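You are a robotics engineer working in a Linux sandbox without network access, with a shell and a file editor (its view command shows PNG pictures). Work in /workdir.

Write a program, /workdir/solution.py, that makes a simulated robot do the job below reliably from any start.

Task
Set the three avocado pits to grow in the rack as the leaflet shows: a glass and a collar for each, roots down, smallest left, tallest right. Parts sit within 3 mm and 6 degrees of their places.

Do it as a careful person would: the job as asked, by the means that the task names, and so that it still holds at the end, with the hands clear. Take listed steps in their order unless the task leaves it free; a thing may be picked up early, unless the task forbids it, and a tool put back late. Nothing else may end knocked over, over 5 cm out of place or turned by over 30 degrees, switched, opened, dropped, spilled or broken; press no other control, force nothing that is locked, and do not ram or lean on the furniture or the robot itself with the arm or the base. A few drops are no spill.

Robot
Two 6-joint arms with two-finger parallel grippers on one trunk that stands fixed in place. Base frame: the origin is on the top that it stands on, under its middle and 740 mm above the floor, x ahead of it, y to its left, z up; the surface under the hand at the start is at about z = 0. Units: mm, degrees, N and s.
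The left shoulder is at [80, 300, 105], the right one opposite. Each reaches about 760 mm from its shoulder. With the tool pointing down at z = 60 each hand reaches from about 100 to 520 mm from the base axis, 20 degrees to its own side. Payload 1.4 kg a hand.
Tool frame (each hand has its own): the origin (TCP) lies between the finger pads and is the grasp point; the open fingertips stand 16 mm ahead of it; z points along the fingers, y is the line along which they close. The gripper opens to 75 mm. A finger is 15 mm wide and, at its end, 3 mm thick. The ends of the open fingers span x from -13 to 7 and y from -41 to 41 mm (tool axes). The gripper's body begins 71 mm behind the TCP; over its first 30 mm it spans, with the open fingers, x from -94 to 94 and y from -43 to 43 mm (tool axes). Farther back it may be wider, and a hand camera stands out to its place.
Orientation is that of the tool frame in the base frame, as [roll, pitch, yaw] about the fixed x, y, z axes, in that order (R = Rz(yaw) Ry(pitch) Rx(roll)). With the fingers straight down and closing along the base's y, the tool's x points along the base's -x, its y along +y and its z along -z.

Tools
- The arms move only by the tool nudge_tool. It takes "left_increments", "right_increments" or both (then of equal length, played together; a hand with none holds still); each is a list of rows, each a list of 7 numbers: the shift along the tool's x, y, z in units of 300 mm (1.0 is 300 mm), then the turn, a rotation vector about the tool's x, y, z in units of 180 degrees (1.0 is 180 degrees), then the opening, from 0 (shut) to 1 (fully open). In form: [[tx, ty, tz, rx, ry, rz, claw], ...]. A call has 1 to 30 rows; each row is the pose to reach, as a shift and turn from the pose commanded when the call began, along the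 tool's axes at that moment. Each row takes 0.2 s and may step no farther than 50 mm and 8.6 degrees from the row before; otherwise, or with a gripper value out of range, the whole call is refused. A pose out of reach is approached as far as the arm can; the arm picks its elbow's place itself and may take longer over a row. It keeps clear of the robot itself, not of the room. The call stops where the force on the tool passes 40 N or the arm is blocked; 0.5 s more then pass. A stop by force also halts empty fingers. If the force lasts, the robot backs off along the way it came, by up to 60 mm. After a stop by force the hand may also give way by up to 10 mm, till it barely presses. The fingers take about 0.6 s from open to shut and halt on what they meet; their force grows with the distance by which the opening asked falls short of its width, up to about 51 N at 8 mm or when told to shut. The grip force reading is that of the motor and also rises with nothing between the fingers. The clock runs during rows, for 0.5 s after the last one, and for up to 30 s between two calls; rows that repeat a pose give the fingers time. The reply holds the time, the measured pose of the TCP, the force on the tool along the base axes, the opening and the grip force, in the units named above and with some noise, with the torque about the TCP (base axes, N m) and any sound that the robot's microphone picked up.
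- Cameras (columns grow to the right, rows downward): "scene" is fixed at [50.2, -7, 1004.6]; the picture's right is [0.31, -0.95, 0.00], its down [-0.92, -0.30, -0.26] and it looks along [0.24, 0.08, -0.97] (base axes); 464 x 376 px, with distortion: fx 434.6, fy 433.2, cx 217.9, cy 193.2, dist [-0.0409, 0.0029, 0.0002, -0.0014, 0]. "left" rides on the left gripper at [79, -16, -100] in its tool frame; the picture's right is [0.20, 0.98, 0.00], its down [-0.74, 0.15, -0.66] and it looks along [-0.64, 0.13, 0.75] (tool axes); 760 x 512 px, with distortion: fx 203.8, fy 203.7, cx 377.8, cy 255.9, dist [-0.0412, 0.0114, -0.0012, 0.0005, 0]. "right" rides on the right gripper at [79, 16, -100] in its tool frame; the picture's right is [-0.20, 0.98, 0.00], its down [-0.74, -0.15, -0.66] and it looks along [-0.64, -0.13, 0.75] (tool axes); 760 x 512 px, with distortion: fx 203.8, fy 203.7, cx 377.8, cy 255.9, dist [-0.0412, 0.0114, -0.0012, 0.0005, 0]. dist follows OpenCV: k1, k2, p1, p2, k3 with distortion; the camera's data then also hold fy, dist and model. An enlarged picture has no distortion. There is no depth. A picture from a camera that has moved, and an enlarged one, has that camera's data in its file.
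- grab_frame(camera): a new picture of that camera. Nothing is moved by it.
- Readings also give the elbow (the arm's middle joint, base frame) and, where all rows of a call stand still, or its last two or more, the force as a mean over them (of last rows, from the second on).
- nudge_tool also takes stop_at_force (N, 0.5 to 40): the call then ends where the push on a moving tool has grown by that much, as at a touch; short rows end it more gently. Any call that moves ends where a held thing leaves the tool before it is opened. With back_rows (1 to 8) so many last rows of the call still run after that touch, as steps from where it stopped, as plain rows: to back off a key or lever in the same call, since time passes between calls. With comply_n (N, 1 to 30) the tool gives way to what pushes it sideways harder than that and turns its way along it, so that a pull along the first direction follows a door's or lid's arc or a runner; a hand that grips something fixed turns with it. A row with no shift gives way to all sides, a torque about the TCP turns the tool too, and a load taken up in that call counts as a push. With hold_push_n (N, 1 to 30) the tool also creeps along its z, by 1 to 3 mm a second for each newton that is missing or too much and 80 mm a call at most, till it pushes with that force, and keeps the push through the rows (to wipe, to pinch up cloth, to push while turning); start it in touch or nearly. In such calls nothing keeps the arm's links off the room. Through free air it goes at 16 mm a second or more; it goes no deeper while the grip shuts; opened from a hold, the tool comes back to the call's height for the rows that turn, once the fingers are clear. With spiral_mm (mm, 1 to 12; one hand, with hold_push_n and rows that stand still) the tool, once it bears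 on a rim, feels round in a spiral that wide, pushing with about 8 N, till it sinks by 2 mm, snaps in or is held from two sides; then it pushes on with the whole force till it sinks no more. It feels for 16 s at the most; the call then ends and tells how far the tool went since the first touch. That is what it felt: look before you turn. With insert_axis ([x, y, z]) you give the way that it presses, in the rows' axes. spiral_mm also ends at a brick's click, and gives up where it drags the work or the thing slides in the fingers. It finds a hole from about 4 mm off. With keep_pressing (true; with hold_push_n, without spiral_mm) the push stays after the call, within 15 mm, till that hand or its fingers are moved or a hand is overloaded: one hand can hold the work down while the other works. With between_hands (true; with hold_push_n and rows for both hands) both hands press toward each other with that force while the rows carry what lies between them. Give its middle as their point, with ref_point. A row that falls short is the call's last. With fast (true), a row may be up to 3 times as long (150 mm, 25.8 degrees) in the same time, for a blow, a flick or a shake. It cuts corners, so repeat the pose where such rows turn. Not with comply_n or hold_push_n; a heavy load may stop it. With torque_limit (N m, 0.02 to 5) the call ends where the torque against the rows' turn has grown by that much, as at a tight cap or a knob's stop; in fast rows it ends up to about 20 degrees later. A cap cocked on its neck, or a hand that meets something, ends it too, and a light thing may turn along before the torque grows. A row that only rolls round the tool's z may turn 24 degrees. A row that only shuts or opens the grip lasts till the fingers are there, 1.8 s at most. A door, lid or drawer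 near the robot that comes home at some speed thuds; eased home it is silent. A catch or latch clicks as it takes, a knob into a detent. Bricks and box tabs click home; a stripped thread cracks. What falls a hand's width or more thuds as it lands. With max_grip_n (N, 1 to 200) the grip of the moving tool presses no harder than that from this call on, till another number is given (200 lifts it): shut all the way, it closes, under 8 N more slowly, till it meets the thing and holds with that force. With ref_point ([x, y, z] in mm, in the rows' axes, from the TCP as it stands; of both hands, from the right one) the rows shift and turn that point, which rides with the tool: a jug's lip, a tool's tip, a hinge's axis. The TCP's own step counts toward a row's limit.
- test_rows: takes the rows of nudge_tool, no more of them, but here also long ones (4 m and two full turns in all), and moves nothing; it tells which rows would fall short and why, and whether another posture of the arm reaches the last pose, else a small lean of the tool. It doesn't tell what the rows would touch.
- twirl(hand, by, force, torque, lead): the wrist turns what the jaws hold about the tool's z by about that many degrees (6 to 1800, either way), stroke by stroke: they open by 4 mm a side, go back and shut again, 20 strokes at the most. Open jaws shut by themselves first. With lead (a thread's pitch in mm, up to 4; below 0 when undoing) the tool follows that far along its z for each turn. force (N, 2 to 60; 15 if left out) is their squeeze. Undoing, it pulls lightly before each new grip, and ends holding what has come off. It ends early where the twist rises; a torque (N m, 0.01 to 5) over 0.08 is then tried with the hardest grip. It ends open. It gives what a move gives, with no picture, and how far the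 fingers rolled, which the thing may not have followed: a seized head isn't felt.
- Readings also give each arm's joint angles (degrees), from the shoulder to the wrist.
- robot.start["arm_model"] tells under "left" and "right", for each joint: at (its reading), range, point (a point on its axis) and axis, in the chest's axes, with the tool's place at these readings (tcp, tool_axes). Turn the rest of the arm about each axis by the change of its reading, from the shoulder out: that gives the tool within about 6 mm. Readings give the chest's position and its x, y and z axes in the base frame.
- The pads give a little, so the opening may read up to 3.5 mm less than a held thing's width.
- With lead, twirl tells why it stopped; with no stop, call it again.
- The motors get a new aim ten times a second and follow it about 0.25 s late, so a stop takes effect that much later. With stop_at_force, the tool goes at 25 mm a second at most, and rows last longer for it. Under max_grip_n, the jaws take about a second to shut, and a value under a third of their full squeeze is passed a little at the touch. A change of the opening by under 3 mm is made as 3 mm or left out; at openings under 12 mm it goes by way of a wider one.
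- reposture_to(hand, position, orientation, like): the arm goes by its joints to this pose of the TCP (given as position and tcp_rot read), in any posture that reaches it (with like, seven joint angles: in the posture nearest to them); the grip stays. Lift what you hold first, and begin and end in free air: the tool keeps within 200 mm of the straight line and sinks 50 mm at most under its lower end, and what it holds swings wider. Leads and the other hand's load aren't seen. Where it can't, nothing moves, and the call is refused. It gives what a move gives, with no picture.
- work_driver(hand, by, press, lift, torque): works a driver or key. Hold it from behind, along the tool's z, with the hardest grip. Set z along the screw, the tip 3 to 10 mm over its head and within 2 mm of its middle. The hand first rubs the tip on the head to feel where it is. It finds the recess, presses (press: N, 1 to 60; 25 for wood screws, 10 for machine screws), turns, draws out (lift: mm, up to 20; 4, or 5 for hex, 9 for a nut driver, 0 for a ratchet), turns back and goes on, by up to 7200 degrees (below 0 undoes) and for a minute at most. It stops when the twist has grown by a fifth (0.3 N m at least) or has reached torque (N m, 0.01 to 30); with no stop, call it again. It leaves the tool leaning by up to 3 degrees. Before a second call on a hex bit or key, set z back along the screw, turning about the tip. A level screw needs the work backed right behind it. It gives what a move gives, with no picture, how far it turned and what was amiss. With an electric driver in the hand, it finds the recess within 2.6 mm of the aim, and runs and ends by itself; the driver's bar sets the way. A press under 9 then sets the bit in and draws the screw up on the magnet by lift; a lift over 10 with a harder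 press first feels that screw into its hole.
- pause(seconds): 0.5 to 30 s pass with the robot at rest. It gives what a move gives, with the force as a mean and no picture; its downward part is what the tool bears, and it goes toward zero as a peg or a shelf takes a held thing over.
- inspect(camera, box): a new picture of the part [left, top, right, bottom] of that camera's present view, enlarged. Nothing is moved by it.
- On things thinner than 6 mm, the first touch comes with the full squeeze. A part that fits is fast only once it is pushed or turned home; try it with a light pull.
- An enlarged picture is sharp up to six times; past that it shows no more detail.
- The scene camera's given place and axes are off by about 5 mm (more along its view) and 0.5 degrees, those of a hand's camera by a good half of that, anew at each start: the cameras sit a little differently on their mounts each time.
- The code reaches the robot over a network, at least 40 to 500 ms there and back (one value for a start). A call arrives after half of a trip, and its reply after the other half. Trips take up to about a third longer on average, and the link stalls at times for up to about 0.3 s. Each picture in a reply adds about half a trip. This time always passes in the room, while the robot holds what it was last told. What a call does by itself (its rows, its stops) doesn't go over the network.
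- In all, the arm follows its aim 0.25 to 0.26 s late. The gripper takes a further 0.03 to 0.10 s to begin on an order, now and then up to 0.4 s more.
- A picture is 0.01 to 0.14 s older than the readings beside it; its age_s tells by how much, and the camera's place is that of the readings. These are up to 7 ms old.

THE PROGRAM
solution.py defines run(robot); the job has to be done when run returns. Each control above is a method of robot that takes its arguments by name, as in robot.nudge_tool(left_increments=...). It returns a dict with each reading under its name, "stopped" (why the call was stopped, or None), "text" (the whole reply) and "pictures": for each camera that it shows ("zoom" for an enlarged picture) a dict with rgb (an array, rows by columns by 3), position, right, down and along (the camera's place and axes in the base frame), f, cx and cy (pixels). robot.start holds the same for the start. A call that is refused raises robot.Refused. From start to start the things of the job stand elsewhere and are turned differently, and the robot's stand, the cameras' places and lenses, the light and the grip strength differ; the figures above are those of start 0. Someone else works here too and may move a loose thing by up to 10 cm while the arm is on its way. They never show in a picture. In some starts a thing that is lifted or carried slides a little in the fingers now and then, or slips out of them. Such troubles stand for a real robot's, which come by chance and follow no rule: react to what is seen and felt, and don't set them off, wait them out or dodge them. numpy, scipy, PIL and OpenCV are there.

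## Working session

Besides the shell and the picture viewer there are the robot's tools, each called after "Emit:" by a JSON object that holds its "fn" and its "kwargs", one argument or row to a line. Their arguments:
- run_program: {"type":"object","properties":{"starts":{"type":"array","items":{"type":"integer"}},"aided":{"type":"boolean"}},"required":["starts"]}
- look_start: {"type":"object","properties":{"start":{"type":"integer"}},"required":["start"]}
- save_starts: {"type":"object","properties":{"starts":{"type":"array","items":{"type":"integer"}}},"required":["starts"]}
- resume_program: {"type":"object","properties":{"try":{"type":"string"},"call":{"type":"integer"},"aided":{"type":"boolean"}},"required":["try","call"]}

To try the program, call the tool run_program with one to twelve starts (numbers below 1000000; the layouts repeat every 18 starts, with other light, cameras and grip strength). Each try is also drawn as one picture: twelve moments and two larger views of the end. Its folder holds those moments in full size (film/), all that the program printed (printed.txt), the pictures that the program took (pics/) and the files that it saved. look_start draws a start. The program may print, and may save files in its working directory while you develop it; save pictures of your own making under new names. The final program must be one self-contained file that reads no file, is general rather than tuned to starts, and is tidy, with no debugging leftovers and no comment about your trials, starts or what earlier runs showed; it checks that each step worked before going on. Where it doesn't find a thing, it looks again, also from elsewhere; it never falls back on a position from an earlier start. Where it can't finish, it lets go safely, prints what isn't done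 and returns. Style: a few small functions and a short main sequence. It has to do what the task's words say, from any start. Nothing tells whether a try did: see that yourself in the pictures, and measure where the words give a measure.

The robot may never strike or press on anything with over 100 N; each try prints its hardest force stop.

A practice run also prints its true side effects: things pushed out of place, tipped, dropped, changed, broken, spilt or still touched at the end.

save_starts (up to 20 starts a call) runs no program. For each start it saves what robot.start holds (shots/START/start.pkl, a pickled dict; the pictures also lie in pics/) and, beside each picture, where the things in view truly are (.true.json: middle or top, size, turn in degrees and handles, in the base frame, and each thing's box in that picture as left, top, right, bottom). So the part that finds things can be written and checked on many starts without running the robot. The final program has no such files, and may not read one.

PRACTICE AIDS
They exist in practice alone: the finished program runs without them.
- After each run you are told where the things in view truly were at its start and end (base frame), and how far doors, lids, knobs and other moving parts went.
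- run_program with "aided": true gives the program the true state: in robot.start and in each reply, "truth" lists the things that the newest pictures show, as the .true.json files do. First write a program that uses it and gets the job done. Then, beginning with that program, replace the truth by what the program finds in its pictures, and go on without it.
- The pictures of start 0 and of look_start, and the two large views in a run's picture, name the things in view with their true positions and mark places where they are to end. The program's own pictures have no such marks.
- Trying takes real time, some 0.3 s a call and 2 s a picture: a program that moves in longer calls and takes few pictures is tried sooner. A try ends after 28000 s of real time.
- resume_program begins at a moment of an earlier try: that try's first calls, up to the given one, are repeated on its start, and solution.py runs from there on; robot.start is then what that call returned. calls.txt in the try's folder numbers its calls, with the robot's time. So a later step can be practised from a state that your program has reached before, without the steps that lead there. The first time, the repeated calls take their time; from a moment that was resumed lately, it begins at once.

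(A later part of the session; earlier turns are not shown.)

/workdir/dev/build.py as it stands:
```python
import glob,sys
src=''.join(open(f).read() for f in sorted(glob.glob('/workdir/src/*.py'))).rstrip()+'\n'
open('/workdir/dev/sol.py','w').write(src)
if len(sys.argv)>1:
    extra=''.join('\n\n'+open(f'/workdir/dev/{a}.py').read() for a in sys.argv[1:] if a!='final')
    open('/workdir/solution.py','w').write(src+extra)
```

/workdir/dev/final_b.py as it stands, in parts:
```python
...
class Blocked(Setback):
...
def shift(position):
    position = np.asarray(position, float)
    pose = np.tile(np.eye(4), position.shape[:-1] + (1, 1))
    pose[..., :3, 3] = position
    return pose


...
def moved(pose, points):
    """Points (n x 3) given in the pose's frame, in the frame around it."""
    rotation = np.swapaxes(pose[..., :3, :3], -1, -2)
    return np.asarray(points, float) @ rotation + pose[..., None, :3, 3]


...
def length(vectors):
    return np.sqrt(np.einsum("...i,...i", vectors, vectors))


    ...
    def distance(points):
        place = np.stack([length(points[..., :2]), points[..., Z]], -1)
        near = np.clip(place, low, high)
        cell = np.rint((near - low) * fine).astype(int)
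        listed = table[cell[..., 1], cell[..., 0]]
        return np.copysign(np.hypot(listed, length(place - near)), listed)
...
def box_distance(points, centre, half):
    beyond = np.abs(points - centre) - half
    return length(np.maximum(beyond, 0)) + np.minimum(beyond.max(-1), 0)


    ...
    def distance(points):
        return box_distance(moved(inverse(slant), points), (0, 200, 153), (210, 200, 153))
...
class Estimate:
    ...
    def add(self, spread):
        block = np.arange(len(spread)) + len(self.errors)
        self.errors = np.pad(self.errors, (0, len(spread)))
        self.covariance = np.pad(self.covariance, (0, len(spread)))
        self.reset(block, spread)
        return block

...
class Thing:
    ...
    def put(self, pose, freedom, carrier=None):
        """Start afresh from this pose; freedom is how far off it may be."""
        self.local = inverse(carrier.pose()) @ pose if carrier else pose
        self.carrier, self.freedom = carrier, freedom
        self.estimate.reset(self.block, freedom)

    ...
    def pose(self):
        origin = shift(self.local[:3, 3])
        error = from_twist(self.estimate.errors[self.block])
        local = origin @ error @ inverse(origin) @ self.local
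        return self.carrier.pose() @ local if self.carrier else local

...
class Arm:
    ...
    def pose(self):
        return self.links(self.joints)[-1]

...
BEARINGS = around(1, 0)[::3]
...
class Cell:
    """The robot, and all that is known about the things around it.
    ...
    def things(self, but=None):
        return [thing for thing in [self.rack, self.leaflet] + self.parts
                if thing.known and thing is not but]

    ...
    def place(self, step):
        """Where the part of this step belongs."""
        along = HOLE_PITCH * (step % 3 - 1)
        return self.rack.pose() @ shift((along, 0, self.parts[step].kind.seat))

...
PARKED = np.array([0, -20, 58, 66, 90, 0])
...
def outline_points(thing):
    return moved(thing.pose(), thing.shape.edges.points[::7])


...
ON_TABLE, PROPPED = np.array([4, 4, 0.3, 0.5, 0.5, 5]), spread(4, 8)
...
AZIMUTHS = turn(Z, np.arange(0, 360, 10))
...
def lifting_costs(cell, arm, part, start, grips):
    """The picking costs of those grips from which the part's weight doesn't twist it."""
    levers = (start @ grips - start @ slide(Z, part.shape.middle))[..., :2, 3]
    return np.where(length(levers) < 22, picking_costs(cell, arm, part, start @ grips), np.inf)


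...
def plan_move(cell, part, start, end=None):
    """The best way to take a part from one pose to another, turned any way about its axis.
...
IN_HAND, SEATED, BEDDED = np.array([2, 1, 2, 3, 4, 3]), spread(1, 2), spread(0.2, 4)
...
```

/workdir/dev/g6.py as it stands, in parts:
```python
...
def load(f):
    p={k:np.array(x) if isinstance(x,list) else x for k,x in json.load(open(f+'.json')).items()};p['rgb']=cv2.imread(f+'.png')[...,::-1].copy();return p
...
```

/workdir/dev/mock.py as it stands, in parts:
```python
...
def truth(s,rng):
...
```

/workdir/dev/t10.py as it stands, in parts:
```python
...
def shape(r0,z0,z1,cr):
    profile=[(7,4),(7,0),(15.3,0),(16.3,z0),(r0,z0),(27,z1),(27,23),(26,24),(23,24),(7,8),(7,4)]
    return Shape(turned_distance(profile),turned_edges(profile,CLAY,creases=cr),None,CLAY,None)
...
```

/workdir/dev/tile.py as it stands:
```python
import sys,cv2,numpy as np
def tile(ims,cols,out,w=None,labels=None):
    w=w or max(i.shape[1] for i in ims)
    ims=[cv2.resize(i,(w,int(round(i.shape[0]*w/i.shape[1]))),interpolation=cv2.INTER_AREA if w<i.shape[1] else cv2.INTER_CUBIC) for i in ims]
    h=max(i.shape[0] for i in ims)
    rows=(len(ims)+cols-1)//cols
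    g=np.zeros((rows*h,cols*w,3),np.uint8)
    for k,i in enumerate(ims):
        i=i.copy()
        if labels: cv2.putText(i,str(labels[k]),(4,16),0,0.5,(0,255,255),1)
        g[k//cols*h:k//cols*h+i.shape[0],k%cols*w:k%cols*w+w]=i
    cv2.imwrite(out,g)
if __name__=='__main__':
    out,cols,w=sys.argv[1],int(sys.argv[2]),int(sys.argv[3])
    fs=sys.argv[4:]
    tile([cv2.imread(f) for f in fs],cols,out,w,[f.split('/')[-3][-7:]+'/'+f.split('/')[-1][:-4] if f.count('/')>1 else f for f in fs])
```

View /workdir/runs/050_start30015/film.png

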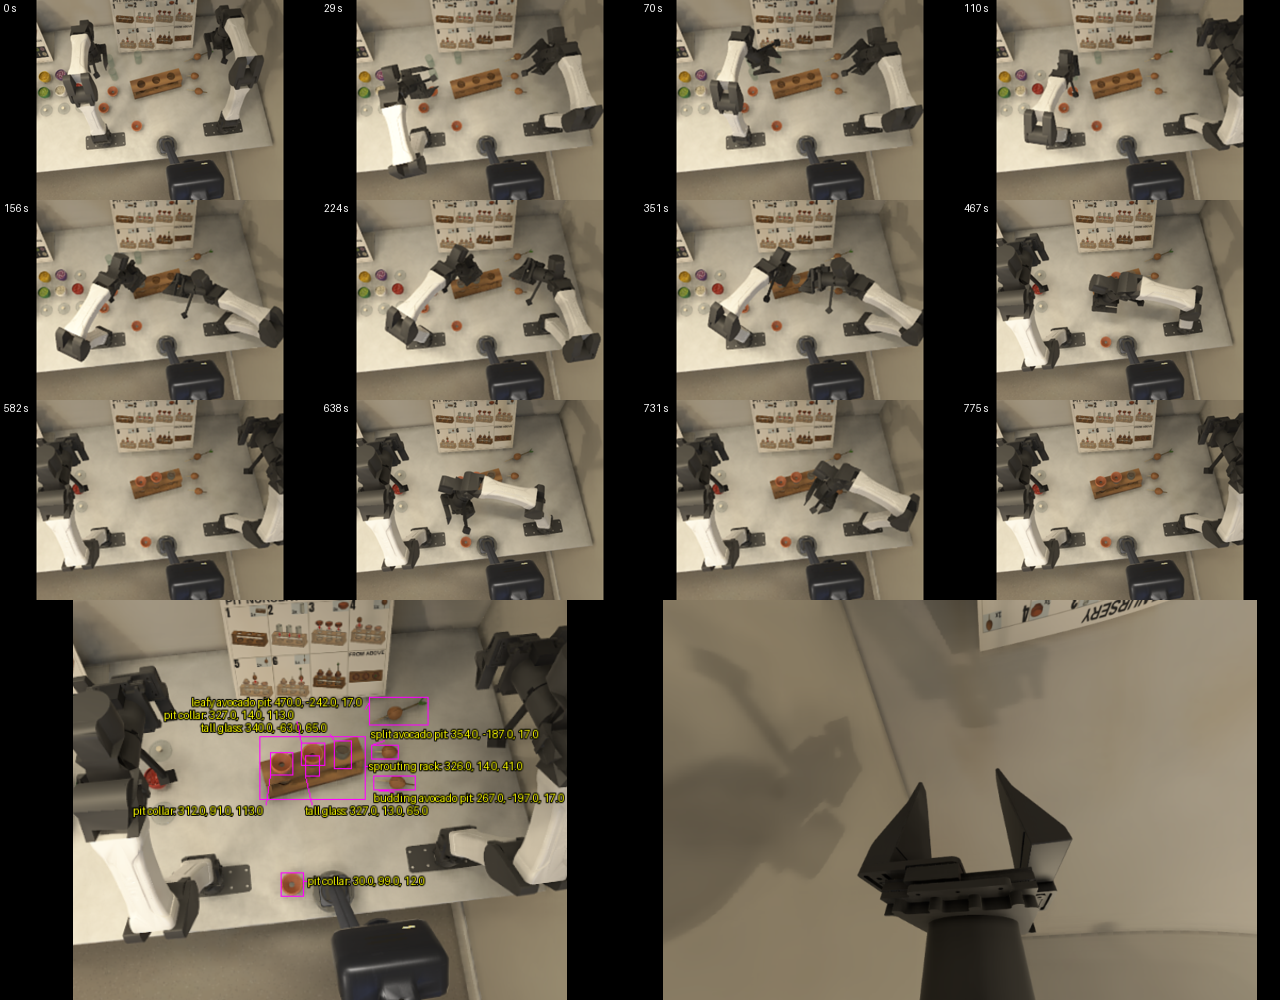

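```bash
cd /workdir; cat dev/mock.py; cat dev/mm.sh; cat src/70_find.py
```

```text
"""Kinematic mock with oracle vision: mock.py LAYOUTS [move] [v]"""
import sys,pickle,json,time,os,glob,io,contextlib
import sol,warnings;warnings.simplefilter("ignore",UserWarning)
from sol import *
np.set_printoptions(precision=0,suppress=True,linewidth=170)
def truth(s,rng):
    ts={(t['name'],tuple(t['centre'])):t for f in glob.glob(f'/workdir/shots/{s}/pics/*.true.json') for t in json.load(open(f))['things']}.values()
    W=[]
    for t in ts:
        n,c=t['name'],t['centre']
        if 'rack' in n: W.append(['rack',shift(c[:2]+[0])@turn(Z,t['yaw'])])
        elif n=='pit nursery leaflet': W.append(['leaflet',shift(c[:2]+[0])@turn(Z,t['yaw'])@slide(Y,-76)])
        elif n=='tall glass' or n=='pit collar': W.append([n.split()[1],shift(c[:2]+[0])])
        elif 'avoc' in n:
            k=n.split()[0];W.append([k+' pit',shift(c[:2]+[17.7])@turn(Z,rng.uniform(-125,-55))@turn(Y,90)@slide(Z,dict(leafy=-11.2,budding=6.1,split=9.1)[k])])
    rack=[w[1] for w in W if w[0]=='rack'][0]
    for n,k in [('leaflet',1),('glass',3),('collar',3),('split pit',1),('budding pit',1),('leafy pit',1)]:
        while sum(w[0]==n for w in W)<k:
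            if n=='leaflet': W.append([n,shift([520,rack[1,3]+50,0])@turn(Z,-90)]);continue
            p=np.array([rng.uniform(130,420),rack[1,3]+rng.uniform(150,300)*(-1 if 'pit' in n else 1),17.7*('pit' in n)])
            if min(length(w[1][:3,3]-p) for w in W)>90 and rack_distance(moved(inverse(rack),[p]))[0]>50: W.append([n,shift(p)@(turn(Z,-90)@turn(Y,90) if 'pit' in n else np.eye(4))])
    return W
def mock(s,seed=0,move=False,v=False):
    rng=np.random.default_rng(seed*18+s);W=truth(s,rng);st=pickle.load(open(f'/workdir/shots/{s}/start.pkl','rb'));C=[];ev=[]
    shapes={k.name:k.shape for k in kinds_in_order()};shapes.update(rack=rack_shape(),leaflet=leaflet_shape())
    if move:
        for w in W:
            for _ in range(100*(w[0] not in('leaflet','rack'))):
                a=rng.uniform(0,6.3);P=shift(rng.uniform(40,100)*np.array([np.cos(a),np.sin(a),0]))@w[1];P[:3,:3]=turn(Z,rng.uniform(-40,40))[:3,:3]@P[:3,:3]
                if 'fall' in sys.argv and rng.random()<.6:
                    F=[f for f in shapes[w[0]].falls if round(tilt(f))==rng.choice(dict(glass=[90,90,90,180],collar=[180,180,180,155,90]).get(w[0],[110]))] or shapes[w[0]].rests
                    t=rng.choice(dict(glass=[90,90,90,180],collar=[180,180,180,155,90,55]).get(w[0],[110,70]));F=[f for f in shapes[w[0]].falls if round(tilt(f))==t]
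                    P=shift(P[:3,3]*(1,1,0))@F[rng.integers(len(F))]
                b=shapes[w[0]].balls;c=moved(P,b[:,:3])
                if all((shapes[o[0]].distance(moved(inverse(o[1]),c))-b[:,3]).min()>22 for o in W if o is not w) and P[0,3]>110 and min(length(P[:2,3]-(60,y)) for y in(300,-300))>130: w[1]=P;break
    class R:
        start=st;n=0;pics=0;rows=0;Refused=ValueError;r={k:v for k,v in st.items() if k.startswith(('left','right'))};worst=(99,)
        def nudge_tool(s,**k):
            R.n+=1;h='left' if 'left_increments' in k else 'right';rows=np.array(k[h+'_increments']);assert len(rows)<=30;R.rows+=len(rows);arm=C[0].arms[h=='right']
            T=shift(s.r[h+'_position']);T[:3,:3]=Rotation.from_euler('xyz',s.r[h+'_tcp_rot'],degrees=True).as_matrix()
            P=from_twist(np.vstack([np.zeros(6),rows[:,:6]*spread(300,180)]));d=twist_between(P[:-1],P[1:]);assert length(d[:,:3]).max()<50 and length(d[:,3:]).max()<8.6
            q=joints_for(arm.side,inverse(arm.foot)@T@P)
            if R.n>2 and joint_margin(q).min()<-1.5: ev.append('LIMIT%.0f'%joint_margin(q).min())
            if all(p.known for p in C[0].parts):
                near=min(C[0].parts,key=lambda p:p.distance((T@P)[:,:3,3]).min());cs,rs=arm.balls(q,max(arm.gap,arm.felt_gap));o=C[0].other(arm)
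                room=np.min([cs[...,Z],ball_distance(cs,*o.balls(o.joints,75))]+[t.distance(cs) for t in C[0].things(near)],0)-rs
                R.worst=min(R.worst,(round(room[:,2:].min()),sys._getframe(4).f_code.co_name,len(C[0].placed)))
            T=T@P[-1];s.r[h+'_position']=T[:3,3];s.r[h+'_tcp_rot']=Rotation.from_matrix(T[:3,:3]).as_euler('xyz',degrees=True)
            if rows[-1,6]: s.r[h+'_finger_gap']=rows[-1,6]*75
            elif 'max_grip_n' in k: s.r[h+'_finger_gap']-=14
            return dict(s.r,stopped=None)
        def grab_frame(s,camera): R.pics+=1;return st
        def inspect(s,camera,box): R.pics+=1;return {'pictures':{'zoom':st['pictures'][camera]}}
    def observe(cell,pic,th):
        if not pic: return None
        n=len(visible_edges(th.shape,inverse(pic.pose)@th.pose(),pic,hidden_in(cell,pic.camera,th)).points)
        if v: print('   ',pic.camera.name[0],th.name,n,'d %.0f'%length((pic.pose-th.pose())[:3,3]),file=sys.stderr)
        if n>=25: cell.estimate.reset(th.block,spread(.3,.5))
        return True if n>=25 else None
    def find(cell,pictures,colour):
        for th in [t for t in cell.lost() if t.shape.colour==colour]+[cell.leaflet]:
            for w in W:
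                if not th.known and w[0]==th.name and not any(length((t.pose()-w[1])[:3,3])<5 for t in cell.things()) and len(w)==2:
                    th.put(w[1],ON_TABLE)
                    if th is not cell.leaflet: cell.extent=np.maximum(cell.extent,(outline_points(th)@BEARINGS.T).max(0))
    def mk(r): C.append(Cell(r));return C[0]
    def pk(cell,arm,part,grip):
        ev.append('%s%s%.0f'%(arm.name[0].upper(),part.name[0],np.degrees(np.arctan2(-grip[2,0],-grip[2,2]))));w=min(W,key=lambda w:length((w[1]-part.pose())[:3,3]));pick(cell,arm,part,grip);w.append(1)
    def ps(cell,k): p=plan_step(cell,k);ev.append('%.0f:'%p.cost);return p
    sol.plan_step=ps
    def gf(cell,arm,*a):
        n=R.n;go_and_face(cell,arm,*a)
        if n==R.n: ev.append('STAY'+arm.name[0])
    sol.go_and_face=gf
    def pd(*a): put_down(*a);ev.append('DOWN')
    def ho(*a): t=time.time();hand_over(*a);ev.append('HAND%.0fs'%(time.time()-t))
    sol.hand_over=ho
    def sb(s,*a): Exception.__init__(s,*a);ev.append('<%s>'%a[0])
    Setback.__init__=sb
    sol.observe,sol.find,sol.Cell,sol.pick,sol.put_down=observe,find,mk,pk,pd
    sol.likely_poses=lambda c,p,sh:[[c.leaflet.pose()]];sol.lettering=lambda c,p,side:bool(lettering(c,p,side))*(2 if side<0 else -1.2)
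    t=time.time()
    with contextlib.redirect_stdout(io.StringIO()): run(R())
    ev2=[e for i,e in enumerate(ev) if e[0] not in '<S' or e not in ev[:i]]
    if 'q' not in sys.argv or len(C[0].placed)<9 or R.worst[0]<-2 or any(e[0] in '<' or 'LIM' in e for e in ev): print(s+18*seed,'OK' if len(C[0].placed)==9 else 'FAIL%d'%len(C[0].placed),'%dc %dp %dr %.0fs'%(R.n,R.pics,R.rows,time.time()-t),*R.worst,__import__('re').sub(r'\d+: .[gc]\d+ (?=\d)','',' '.join(ev2)).replace(': ',':'),flush=True)
    return C[0]
if __name__=='__main__':
    for s in eval(sys.argv[1]): mock(s%18,s//18,'move' in sys.argv,'v' in sys.argv)
cd /workdir/dev; python3 build.py; export OMP_NUM_THREADS=1 OPENBLAS_NUM_THREADS=1
python3 mock.py "list($1)[::2]" $2 $3 $4 > /tmp/m1 2>&1 & python3 mock.py "list($1)[1::2]" $2 $3 $4 > /tmp/m2 2>&1; wait; sort -n /tmp/m1 /tmp/m2
# ---------------------------------------------------------------------- finding

TABLE = np.mgrid[20:720:6, -750:750:6, 0:1].reshape(3, -1).T.astype(float)
ON_RACK = np.mgrid[-126:127:6, -30:31:6, RACK_TOP:111:14].reshape(3, -1).T
RAISED, LOOKOUT = np.array([(0, -10, 85, 72, 90, 0), (0, -15, 80, 82, 60, 80)])
ON_TABLE, PROPPED = np.array([4, 4, 0.3, 0.5, 0.5, 5]), spread(4, 8)


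def mask_known(cell, picture):
    """Which pixels show neither an arm nor a thing that has been found."""
    mask, eye = np.ones(picture.rgb.shape[:2], np.float32), inverse(picture.pose)
    for thing in cell.things(but=cell.leaflet):
        seen = moved(eye, outline_points(thing))
        if np.all(seen[:, Z] > 0):
            hull = cv2.convexHull(picture.project(seen).astype(np.int32))
            cv2.fillConvexPoly(mask, hull, 0)
    for centres, radii in picture.arm_balls:
        for centre, radius in zip(moved(eye, centres), radii):
            if centre[Z] > radius + 25:
                size = int(radius * picture.focal[0] / centre[Z])
                cv2.circle(mask, picture.project(centre).astype(int).tolist(), size, 0, -1)
    return cv2.erode(mask, np.ones((5, 5)))


def likeness(picture, colour):
    """How well each pixel has this hue and about this strength of colour, from 0 to 1."""
    tint = chroma(cv2.blur(picture.rgb, (3, 3))) @ (1, 1j) / complex(*colour[:2])
    return (passes(np.abs(tint) / 0.35) * (1 - passes(np.abs(tint) / 2))
            * (1 - passes(np.abs(np.angle(tint)) / (0.6 if colour == GLASS else 0.22))))


def marks(shape):
    """Some points just within a shape's edges, and as many just outside them."""
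    edges = shape.edges
    chosen = np.flatnonzero((edges.colours == shape.colour).all(1))
    chosen = np.random.default_rng(0).permutation(chosen)[:100]
    points, outward = edges.points[chosen], unit(edges.normals[chosen].sum(1))
    return np.vstack([points + step * outward for step in (-4, max(8, np.ptp(points) / 10))])


def likely_poses(cell, pictures, shape, fallen=False):
    """For each spot where the pictures agree on the shape's colour, its best poses there."""
    rests, spots = shape.rests, TABLE
    if fallen and cell.rack.known:
        rests, spots = [*rests, *shape.falls], np.vstack([spots, moved(cell.rack.pose(), ON_RACK)])
    if cell.leaflet.known:
        spots = spots[cell.leaflet.distance(spots) > 0]
    layers = [np.dstack([likeness(picture, shape.colour), np.ones(picture.size[::-1])])
              * mask_known(cell, picture)[..., None] for picture in pictures]

    def coloured(points):
        total = 0
        for picture, layer in zip(pictures, layers):
            pixels = picture.project(moved(inverse(picture.pose), points)).astype(np.float32)
            total += cv2.remap(layer, pixels, None, cv2.INTER_NEAREST).mean(1)
        return total[:, 0] / (total[:, 1] + 0.2)

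    points, scores = marks(shape), np.zeros((len(rests), len(spots)))
    for score, rest in zip(scores, rests):
        inside, outside = np.split(moved(rest, points), 2)
        likely = coloured(spots[:, None] + inside[:6]) > 0.3
        if likely.any():
            score[likely] = (coloured(spots[likely, None] + inside)
                             - coloured(spots[likely, None] + outside))
    while scores.max() > 0.15:
        near = length(spots - spots[scores.max(0).argmax()]) < 36
        yield [shift(spots[np.argmax(score * near)]) @ rests[index]
               for index in np.argsort(-scores[:, near].max(1))
               if (score := scores[index])[near].max() > 0.8 * scores.max()]
        scores[:, near] = 0


def best_cameras(cell, points):
    """The two cameras that have the nearest, steepest and freest sight of these points."""
    def merit(camera):
        eye, seen = camera.pose()[:3, 3], moved(inverse(camera.pose()), points)
        shown = camera.view.contains(camera.view.project(seen)) & ~hidden_from(cell, eye, points)
        return shown.mean() ** 3 * camera.view.focal[0] * eye[Z] / length(seen.mean(0)) ** 2
    return sorted(cameras_of(cell), key=merit)[:0:-1]


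def support(fit):
    """How many more pieces of outline speak for a fit than against it."""
    return fit.count * (fit.share - 2 * (1 - fit.share))


def freedom_at(rest):
    return PROPPED if round(tilt(rest)) % 90 or rest[Z, 3] > 91 else ON_TABLE


def evidence_for(cell, picture, thing, pose):
    """The support for a lost thing near this pose; a propped pose needs more."""
    camera = picture.camera

    def seen_pose():
        return inverse(camera.pose()) @ thing.pose()

    thing.put(pose, 1.5 * freedom_at(pose))
    keep_heading(cell)
    jacobian = cell.estimate.jacobian(seen_pose, np.r_[camera.blocks(), thing.block])
    fit = fit_outline(picture, thing.shape, seen_pose(), cell.estimate.spread_of(jacobian),
                      hidden_in(cell, camera, thing))
    thing.local = None
    return support(fit) - 0.15 * fit.count * (freedom_at(pose) is PROPPED)


def identify(cell, things, poses, carrier=None):
    """Look closely at a spot, and put there the one of these things that fits, if one does."""
    points = moved(np.array(poses), things[-1].shape.edges.points[::40]).reshape(-1, 3)
    pictures = [picture for camera in best_cameras(cell, points[::len(poses)])
                if (picture := close_picture(cell, camera, points, 30))]
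    guesses = list(product({thing.name: thing for thing in things}.values(), poses))
    evidence = [sum(evidence_for(cell, picture, thing, pose) for picture in pictures)
                for thing, pose in guesses]
    if max(evidence) > 40:
        thing, pose = guesses[np.argmax(evidence)]
        thing.put(pose, freedom_at(pose), carrier)
        keep_heading(cell)
        if any([observe(cell, picture, thing) for picture in pictures]):
            cell.extent = np.maximum(cell.extent, (outline_points(thing) @ BEARINGS.T).max(0))
        else:
            thing.forget()


def find(cell, pictures, colour):
    """Seek the lost things of a colour where it shows, and then in their places in the rack."""
    def lost():
        return [thing for thing in cell.lost() if thing.shape.colour == colour]
    fallen = any(thing.last_seen is not None for thing in lost())
    for poses in islice(likely_poses(cell, pictures, lost()[0].shape, fallen), len(lost()) + 2):
        if lost():
            identify(cell, lost(), poses)
    if cell.heading is not None and cell.rack.known:
        for step in cell.open_steps():
            if lost() and cell.parts[step].shape.colour == colour:
                identify(cell, lost(), [cell.place(step)], cell.bearer(step))


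def check_ends(cell, camera, glass):
    """Make sure from close by which end of a glass is open."""
    picture = close_picture(cell, camera, outline_points(glass), 15)
    poses = glass.pose() @ [np.eye(4), slide(Z, 2 * glass.shape.middle) @ turn(Y, 180)]
    as_thought, reversed_ = (
        support(fit_outline(picture, glass.shape, inverse(camera.pose()) @ pose,
                            np.diag(spread(0.5, 0.5) ** 2), hidden_in(cell, camera, glass)))
        for pose in poses)
    if reversed_ > as_thought:
        glass.put(poses[1], glass.freedom, glass.carrier)
        raise Setback("the glass is the other way round")


def overview(cell, camera):
    """A wide picture, with the camera's place checked against the rack."""
    if cell.rack.known and look(cell, camera, [cell.rack], 50) == [False]:
        keep_track(cell)
    picture = Picture(cell.robot.grab_frame(camera=camera.name)["pictures"][camera.name], camera)
    picture.arm_balls = [arm.balls(arm.joints, arm.felt_gap) for arm in cell.arms]
    return picture


def first_look(cell):
    """Raise both hands, and find the rack and the leaflet."""
    for swing in (0, -20, 20):
        for arm in cell.arms:
            follow(cell, arm, np.array([arm.joints, RAISED, (swing, *LOOKOUT[1:])]), 30)
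        if not cell.rack.known:
            find(cell, [overview(cell, camera) for camera in cameras_of(cell)], WOOD)
        if cell.rack.known:
            pictures = [overview(cell, camera) for camera in cameras_of(cell)]
            for poses in likely_poses(cell, pictures, cell.leaflet.shape):
                cell.leaflet.put(poses[0], ON_TABLE)
                return
    raise Setback("the rack and its leaflet aren't to be seen")


def search(cell):
    """Look over the table, from ever other places, until all things are found.

    The loose pits are sought together, since one may have knocked another away.
    """
    pictures, pit_lost = [], any(thing.shape.colour == SEED for thing in cell.lost())
    for thing in cell.things():
        if pit_lost and thing.shape.colour == SEED and not thing.carrier:
            cell.lose(thing)
    for scatter, slant in ((10, 10), (40, 50), (80, 10), (100, 50), (100, 10), (140, 10)):
        for arm in cell.arms:
            target = cell.lost()[0].last_seen
            if target is None:
                target = cell.rack.pose()[:3, 3] + (0, 170 * arm.side, 0)
            target = target + cell.random.normal(0, scatter, 3) * (1, 1, 0)
            eye = cell.random.normal(viewpoint(arm, target, 380, slant), scatter)
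            go_and_face(cell, arm, target + around(150, 20)[::4], eye)
        pictures += [overview(cell, camera) for camera in cameras_of(cell)]
        for colour in (WOOD, SEED, CLAY, GLASS):
            wanted = any(thing.shape.colour == colour for thing in cell.lost())
            if wanted and (cell.rack.known or colour == WOOD):
                find(cell, pictures[-6:], colour)
        if not cell.lost():
            return
    raise Setback(f"the {cell.lost()[0].name} isn't to be seen")


def keep_heading(cell):
    """The rack's outline is the same both ways round; turn its frame to the known heading."""
    if cell.heading is not None and cell.rack.known and cell.heading @ cell.rack.pose()[:3, X] < 0:
        cell.rack.local = cell.rack.local @ turn(Z, 180)


def lettering(cell, picture, side):
    """Above zero if the rack's base is much more streaked under the holes than between them.

    It is zero where that side is hidden, too far off or seen too much edge on.
    """
    x, z = np.meshgrid(np.arange(-126, 126, 0.5), np.arange(7, 15))
    points = moved(cell.rack.pose(), np.stack([x, np.full(x.shape, 45 * side), z], -1))
    seen = moved(inverse(picture.camera.pose()), points)
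    strip = np.log(picture.sample(picture.project(seen)).sum(-1) + 1)
    streaks = np.mean((ndimage.gaussian_filter(strip, 1)
                       - ndimage.gaussian_filter(strip, (1, 6))) ** 2, 0)
    covered, _ = hidden_in(cell, picture.camera)(seen[4])
    shown = picture.contains(picture.project(seen[4])) & ~covered
    off_hole = np.abs((x[0] + HOLE_PITCH / 2) % HOLE_PITCH - HOLE_PITCH / 2)
    under, between = shown & (off_hole < 22), shown & (off_hole > 33)
    to_eye = picture.pose[:3, 3] - points.mean((0, 1))
    facing = side * cell.rack.pose()[:3, Y] @ unit(to_eye)
    if under.sum() < 80 or between.sum() < 25 or facing < max(0.25, length(to_eye) / 1100):
        return 0
    return np.log(np.median(streaks[under]) / np.median(streaks[between])) - 1.2


def read_side(cell, side):
    """Look at one long side of the rack; tells how much it looks lettered."""
    strip = moved(cell.rack.pose(), [(x, 47 * side, 11) for x in range(-120, 121, 20)])
    eye = moved(cell.rack.pose(), [(0, 220 * side, 200)])[0] + cell.random.normal(0, 20, 3)
    arm = min(cell.arms, key=lambda arm: length(arm.reading_at(RAISED)[:3, 3] - eye))
    go_and_face(cell, arm, strip, eye)
    picture = close_picture(cell, arm.camera, outline_points(cell.rack), 25)
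    return lettering(cell, picture, side) if observe(cell, picture, cell.rack) else 0


def find_heading(cell):
    """Left and right are as seen from the rack's labelled side."""
    evidence = 0
    for _ in range(3):
        evidence += read_side(cell, -1) - read_side(cell, 1)
        if abs(evidence) > 1:
            cell.heading = np.sign(evidence) * cell.rack.pose()[:3, X]
            keep_heading(cell)
            return
        keep_track(cell)
    raise Setback("the rack's labels aren't to be seen")


def find_all(cell):
    if not cell.leaflet.known:
        first_look(cell)
    if cell.lost():
        search(cell)
    if cell.heading is None:
        find_heading(cell)
    keep_track(cell)
```

```bash
cd /workdir/dev; nproc; cat > rm.py <<'E'
"""reach map: rm.py LAYOUTS N -> moved parts for which no direct plan exists"""
import sys,pickle
from mock import *
def world(s,rng):
    W=truth(s,rng);st=pickle.load(open(f'/workdir/shots/{s}/start.pkl','rb'))
    class R: start=st
    cell=Cell(R());used=set()
    for th in [cell.rack,cell.leaflet]+cell.parts:
        i=next(i for i,w in enumerate(W) if w[0]==th.name and i not in used);used.add(i);th.put(W[i][1],ON_TABLE)
        if th is not cell.leaflet: cell.extent=np.maximum(cell.extent,(outline_points(th)@BEARINGS.T).max(0))
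    for a in cell.arms: a.joints=PARKED.astype(float)
    return cell
def free(cell,th,P,gap=10):
    b=th.shape.balls;c=moved(P,b[:,:3])
    hard=np.minimum(length(c[:,:2])-52,box_distance(np.abs(c),(60,300,0),(36,100,32)))
    return (hard-b[:,3]).min()>gap and all((o.distance(c)-b[:,3]).min()>gap for o in cell.things(th))
if __name__=='__main__':
  tot=0;bad=[]
  for s in eval(sys.argv[1]):
    rng=np.random.default_rng(s);cell=world(s,rng);ext=cell.extent.copy()
    for k,p in enumerate(cell.parts):
        P0=p.pose()
        for _ in range(int(sys.argv[2])):
            for _ in range(100):
                a=rng.uniform(0,6.3);P=shift(rng.uniform(50,100)*np.array([np.cos(a),np.sin(a),0]))@P0
                if free(cell,p,P,15): break
            else: continue
            p.put(P,ON_TABLE);cell.extent=np.maximum(ext,(outline_points(p)@BEARINGS.T).max(0));cell.setbacks=2;tot+=1
            if plan_move(cell,p,P,cell.place(k)).cost==np.inf:
                pk=[lifting_costs(cell,a,p,P,AZIMUTHS[:,None]@(p.kind.grips+p.kind.offers)).min()<np.inf for a in cell.arms]
                print(s,p.name,P[:2,3],'pickable',pk,flush=True);bad.append((s,k,P))
        p.put(cell.place(k),SEATED,cell.rack);cell.placed[k]=p
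  print('total',tot,'bad',len(bad));pickle.dump(bad,open('/tmp/bad_%s.pkl'%sys.argv[3],'wb'))
E
export OMP_NUM_THREADS=1 OPENBLAS_NUM_THREADS=1; python3 build.py; time (timeout 560 python3 rm.py 'range(0,18,2)' 8 a > /tmp/r1 2>&1 & timeout 560 python3 rm.py 'range(1,18,2)' 8 b > /tmp/r2 2>&1; wait); cat /tmp/r1 /tmp/r2 | sed 's/np\.//g'
```

```text
2
0 collar [178. 264.] pickable [True_, False_]
0 budding pit [ 152. -290.] pickable [False_, True_]
0 budding pit [ 168. -295.] pickable [False_, True_]
0 budding pit [ 151. -256.] pickable [False_, True_]
2 collar [187. 280.] pickable [True_, False_]
2 collar [172. 363.] pickable [True_, False_]
2 collar [141. 289.] pickable [False_, False_]
2 collar [145. 370.] pickable [False_, False_]
2 collar [150. 255.] pickable [False_, False_]
2 collar [148. 284.] pickable [False_, False_]
2 budding pit [ 139. -286.] pickable [False_, False_]
4 collar [149. 221.] pickable [True_, False_]
4 budding pit [ 155. -292.] pickable [False_, True_]
10 collar [147. 240.] pickable [False_, False_]
10 collar [144. 267.] pickable [False_, False_]
10 collar [156. 243.] pickable [True_, False_]
10 collar [144. 301.] pickable [False_, False_]
10 split pit [ 146. -269.] pickable [False_, False_]
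12 leafy pit [ 451. -154.] pickable [True_, True_]
14 collar [ 29. 105.] pickable [True_, True_]
14 collar [179. 252.] pickable [True_, False_]
14 collar [152. 252.] pickable [False_, False_]
14 budding pit [ 134. -231.] pickable [False_, False_]
14 budding pit [ 150. -253.] pickable [False_, True_]
16 collar [174. 341.] pickable [True_, False_]
16 budding pit [  38. -118.] pickable [True_, True_]
total 648 bad 26
1 budding pit [ 290. -460.] pickable [False_, True_]
1 budding pit [ 177. -489.] pickable [False_, True_]
1 leafy pit [ 395. -428.] pickable [False_, True_]
1 leafy pit [ 445. -429.] pickable [False_, True_]
1 leafy pit [ 376. -356.] pickable [False_, True_]
1 leafy pit [ 385. -370.] pickable [False_, True_]
1 leafy pit [ 454. -301.] pickable [False_, True_]
1 leafy pit [ 372. -320.] pickable [False_, True_]
1 leafy pit [ 368. -436.] pickable [False_, True_]
1 leafy pit [ 433. -458.] pickable [False_, True_]
3 leafy pit [ 374. -349.] pickable [False_, True_]
3 leafy pit [ 385. -376.] pickable [False_, True_]
3 leafy pit [ 400. -311.] pickable [False_, True_]
3 leafy pit [ 361. -339.] pickable [False_, True_]
3 leafy pit [ 399. -380.] pickable [False_, True_]
3 leafy pit [ 398. -274.] pickable [False_, True_]
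3 leafy pit [ 441. -370.] pickable [False_, True_]
5 leafy pit [ 492. -462.] pickable [False_, True_]
5 leafy pit [ 370. -423.] pickable [False_, True_]
5 leafy pit [ 478. -430.] pickable [False_, True_]
5 leafy pit [ 431. -352.] pickable [False_, True_]
5 leafy pit [ 473. -372.] pickable [False_, True_]
5 leafy pit [ 430. -392.] pickable [False_, True_]
5 leafy pit [ 459. -366.] pickable [False_, True_]
5 leafy pit [ 352. -446.] pickable [False_, True_]
7 split pit [ 275. -547.] pickable [False_, True_]
7 split pit [ 367. -590.] pickable [False_, True_]
7 split pit [ 322. -592.] pickable [False_, True_]
7 split pit [ 303. -567.] pickable [False_, True_]
7 split pit [ 281. -572.] pickable [False_, True_]
7 leafy pit [ 343. -543.] pickable [False_, True_]
7 leafy pit [ 370. -558.] pickable [False_, True_]
7 leafy pit [ 305. -534.] pickable [False_, True_]
7 leafy pit [ 349. -579.] pickable [False_, True_]
7 leafy pit [ 480. -489.] pickable [False_, True_]
7 leafy pit [ 482. -533.] pickable [False_, True_]
7 leafy pit [ 456. -490.] pickable [False_, True_]
9 collar [158. 239.] pickable [True_, False_]
9 collar [179. 276.] pickable [True_, False_]
11 collar [159. 278.] pickable [False_, False_]
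11 collar [143. 382.] pickable [False_, False_]
11 split pit [ 178. -277.] pickable [False_, True_]
11 budding pit [ 151. -270.] pickable [False_, True_]
11 budding pit [ 149. -274.] pickable [False_, True_]
13 collar [172. 274.] pickable [True_, False_]
13 collar [169. 262.] pickable [True_, False_]
13 collar [188. 296.] pickable [True_, False_]
15 split pit [ 390. -351.] pickable [False_, True_]
15 budding pit [ 144. -312.] pickable [False_, False_]
17 collar [140. 226.] pickable [True_, False_]
17 budding pit [ 184. -166.] pickable [True_, True_]
17 budding pit [ 189. -162.] pickable [True_, True_]
17 budding pit [ 173. -141.] pickable [True_, True_]
17 budding pit [ 146. -152.] pickable [True_, True_]
17 budding pit [ 166. -291.] pickable [False_, True_]
total 648 bad 55
real	2m34.400s
user	4m32.783s
sys	0m27.425s
```

```bash
cd /workdir/dev
cat > rm2.py <<'E'
from rm import *
rng=np.random.default_rng(0);cell=world(9,rng);ext=cell.extent.copy()
k=int(sys.argv[1]);p=cell.parts[k];P0=p.pose()
for j,o in enumerate(cell.parts):
    if o is not p: o.put(cell.place(j),SEATED,cell.rack)
cell.setbacks=int(sys.argv[2]) if len(sys.argv)>2 else 3
ys=range(440,-1,-15)
print('    '+''.join('%d'%(y//100) if y%100<15 else ' ' for y in ys))
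for x in range(210,-20,-15):
    row=''
    for y in ys:
        P=P0.copy();P[:2,3]=x,y
        if not free(cell,p,P,2): row+='#';continue
        p.put(P,ON_TABLE);cell.extent=np.maximum(ext,(outline_points(p)@BEARINGS.T).max(0))
        pk=[lifting_costs(cell,a,p,P,AZIMUTHS[:,None]@(p.kind.grips)).min()<np.inf for a in cell.arms]
        row+='XLR.'[pk[0]+2*pk[1]]
    print('%3d'%x,row)
E
export OMP_NUM_THREADS=1 OPENBLAS_NUM_THREADS=1; time (python3 rm2.py 3 > /tmp/r1 & python3 rm2.py 7 > /tmp/r2; wait); paste /tmp/r1 /tmp/r2
```

```text
      4      3      2     1      0	      4      3      2     1      0
210 LLLLLLLLLLLL..................	210 LLLLLLLLLLLLL.................
195 LLLLLLLLLLLLLL................	195 LLLLLLLLLLLL..................
180 LLLLLLLLLLLLLLL...............	180 LLLLLLLLLLLL..................
165 LLLLLLLLLXXLLLL...............	165 LLLLLLLLLLLLL.................
150 LLLLLXXXXXXXXLLL..............	150 LLLLLLLLLXXXLLL...............
135 LLLLXXXXXXXXXXXLL.............	135 LLLLXXLLXXXXXXXXR.............
120 LLX##############.............	120 LLXXXXXXXXXXXXXXXX............
105 LX################............	105 ##################............
 90 L#################R..........L	 90 ###################...........
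 75 L#################R........L##	 75 ####################..........
 60 X#################X.......####	 60 ####################.....#####
 45 X#################X.....R#####	 45 ####################....######
 30 X#################X....RR#####	 30 X###################LRR#######
 15 XX################XL..LXX#####	 15 XX##################LRX#######
  0 XXX##############XLL..LL######	  0 XXXXXXXXXXXXXXXXXXXLLRX#######
-15 XX################LLLLLXX#####	-15 ##################LLLRXX######
real	1m13.754s
user	1m40.005s
sys	0m13.349s
```

```bash
cd /workdir; ls runs/050_start30015/pics | tail -70 | tr '\n' ' '; cat dev/pc.py; tail -60 runs/050_start30015/calls.txt | cut -c1-70 | grep -v nudge | tail -20
```

```text
414_zoom.json 414_zoom.png 415_zoom.json 415_zoom.png 416_zoom.json 416_zoom.png 417_zoom.json 417_zoom.png 418_zoom.json 418_zoom.png 419_zoom.json 419_zoom.png 420_zoom.json 420_zoom.png 421_zoom.json 421_zoom.png 422_zoom.json 422_zoom.png 423_zoom.json 423_zoom.png 424_zoom.json 424_zoom.png 428_left.json 428_left.png 429_zoom.json 429_zoom.png 430_right.json 430_right.png 431_zoom.json 431_zoom.png 432_scene.json 432_scene.png 433_zoom.json 433_zoom.png 434_zoom.json 434_zoom.png 435_zoom.json 435_zoom.png 436_zoom.json 436_zoom.png 437_zoom.json 437_zoom.png 438_zoom.json 438_zoom.png 439_zoom.json 439_zoom.png 443_left.json 443_left.png 444_zoom.json 444_zoom.png 445_right.json 445_right.png 446_zoom.json 446_zoom.png 447_scene.json 447_scene.png 448_zoom.json 448_zoom.png 449_zoom.json 449_zoom.png 450_zoom.json 450_zoom.png 451_zoom.json 451_zoom.png 452_zoom.json 452_zoom.png 453_zoom.json 453_zoom.png 454_zoom.json 454_zoom.png """pc.py RUN call call ... : tile the pictures that these calls took (works without hooks)"""
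import sys,glob,os,cv2
from tile import tile
def pics(run):
    d='/workdir/runs/'+run
    calls=[l.split() for l in open(d+'/calls.txt') if l[0].isdigit()]
    pc=[c for c in calls if c[3] in('inspect','grab_frame')]
    fs=sorted((f for f in glob.glob(d+'/pics/*.png') if not os.path.basename(f).startswith('000')),key=lambda f:int(os.path.basename(f).split('_')[0]))
    if len(fs)!=len(pc): print('count',len(fs),len(pc))
    return {int(c[0]):(f,c[1]) for c,f in zip(pc,fs)}
if __name__=='__main__':
    ims=[];L=[]
    for a in sys.argv[1:]:
        if '_' in a: P=pics(a);continue
        ns=range(int(a.split('-')[0]),int(a.split('-')[-1])+1)
        for n in ns:
            if n in P: ims.append(cv2.imread(P[n][0]));L.append('%d %ss %s'%(n,P[n][1],os.path.basename(P[n][0])))
    tile(ims,min(3,len(ims)),'/workdir/view/a.png',w=480,labels=L)
387 691.8 s grab_frame
388 696.6 s inspect
389 697.3 s inspect
390 701.2 s inspect
391 702.6 s inspect
392 703.5 s inspect
393 704.2 s inspect
394 705.0 s inspect
397 732.0 s grab_frame
398 732.8 s inspect
399 733.6 s grab_frame
400 734.3 s inspect
401 735.2 s grab_frame
402 738.9 s inspect
403 739.5 s inspect
404 749.6 s inspect
405 750.8 s inspect
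406 751.6 s inspect
407 752.3 s inspect
408 753.1 s inspect
```

```bash
cd /workdir/dev; python3 -c "
from tile import tile
import cv2
d='/workdir/runs/050_start30015/pics/'
L=['428_left','430_right','443_left','445_right']
tile([cv2.imread(d+l+'.png') for l in L],2,'/workdir/view/a.png',w=700,labels=L)"
```

```text
(no output)
```

View /workdir/view/a.png

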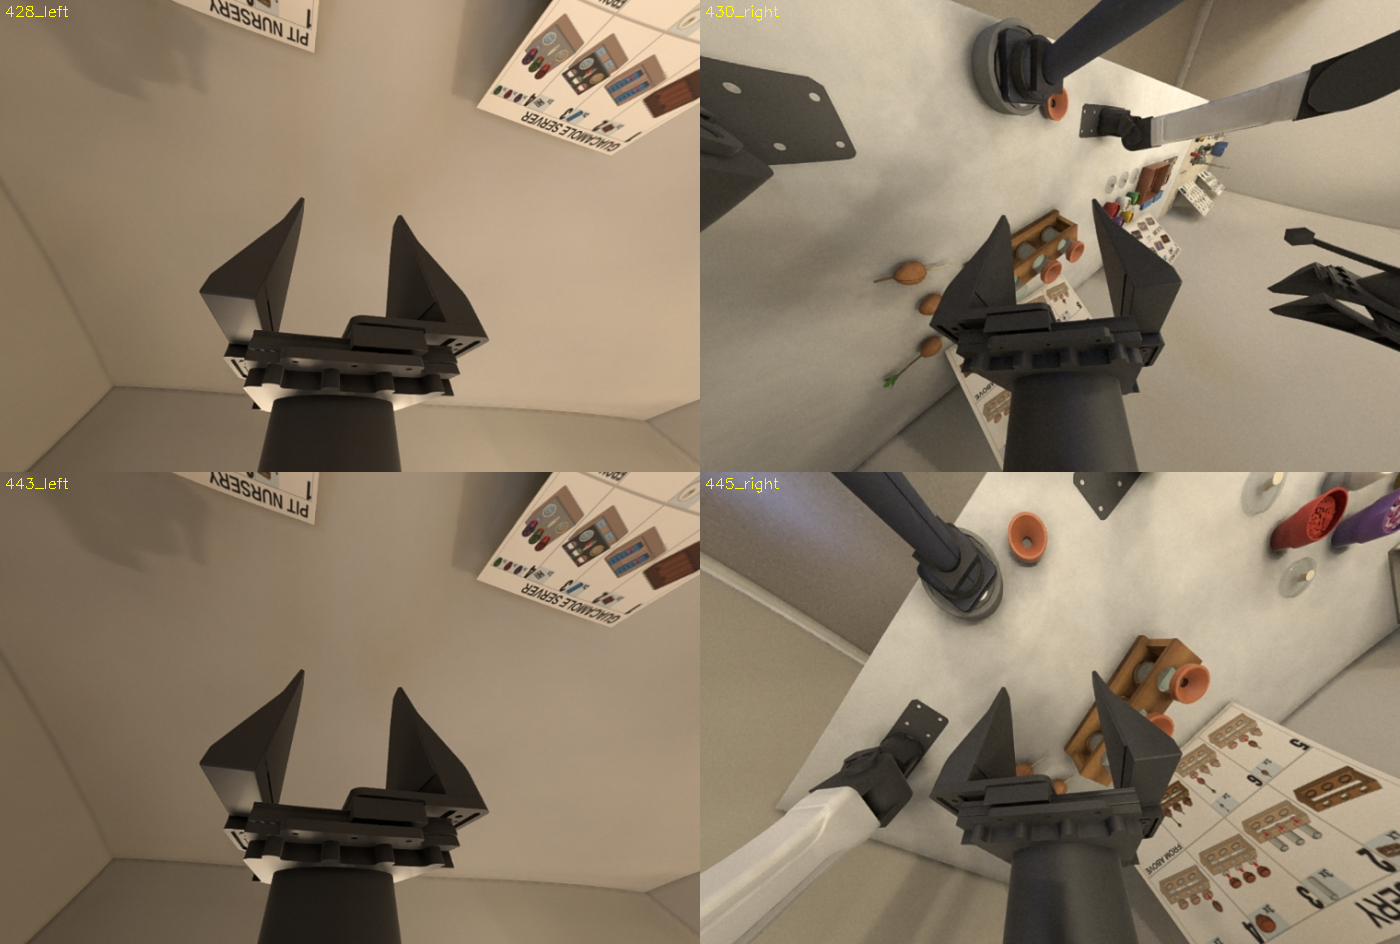

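```bash
cd /workdir/dev; cat > tr.py <<'E'
import json,glob,cv2,numpy as np
from tile import tile
d='/workdir/runs/050_start30015/pics/'
def proj(j,P):
    R=np.array([j['right'],j['down'],j['along']]);q=(P-np.array(j['position']))@R.T;x=q[:,:2]/q[:,2:];r=(x**2).sum(1,keepdims=True);k=j.get('dist',[0,0]);x=x*(1+k[0]*r+k[1]*r*r)
    return x*j['f']+(j['cx'],j['cy']),q[:,2]
ims=[];L=[]
for f in sorted(glob.glob(d+'*_[lr]*.json')):
    j=json.load(open(f));j=j.get('camera',j) if isinstance(j.get('camera'),dict) else j
    j.setdefault('f',j.get('fx'))
    p,z=proj(j,np.array([[0,30,50.]]))
    if z[0]>0 and 60<p[0,0]<700 and 50<p[0,1]<330:
        im=cv2.imread(f[:-4]+'png');s=z[0]/110;M=np.array([[s,0,240-s*p[0,0]],[0,s,240-s*p[0,1]]]);im=cv2.warpAffine((255*(im/255)**.6).astype(np.uint8),M,(480,480),flags=cv2.INTER_CUBIC)
        a=np.linspace(0,6.3,40)
        for c,r,h,col in [((0,0),55,0,(0,255,0)),((0,0),55,40,(0,255,255)),((0,0),40,100,(255,255,0)),((0,0),30,200,(0,0,255)),((30,99),27,24,(255,0,0))]:
            q,_=proj(j,np.c_[c[0]+r*np.cos(a),c[1]+r*np.sin(a),h+0*a]);cv2.polylines(im,[(q*s+M[:,2]).astype(np.int32)],False,col,1)
        ims.append(im);L.append(f.split('/')[-1][:5]+str(np.round(j['position']).astype(int)))
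print(len(ims));tile(ims[:6],3,'/workdir/view/a.png',w=480,labels=L[:6])
E
python3 tr.py || head -c 600 ../runs/050_start30015/pics/445_right.json
```

```text
5
```

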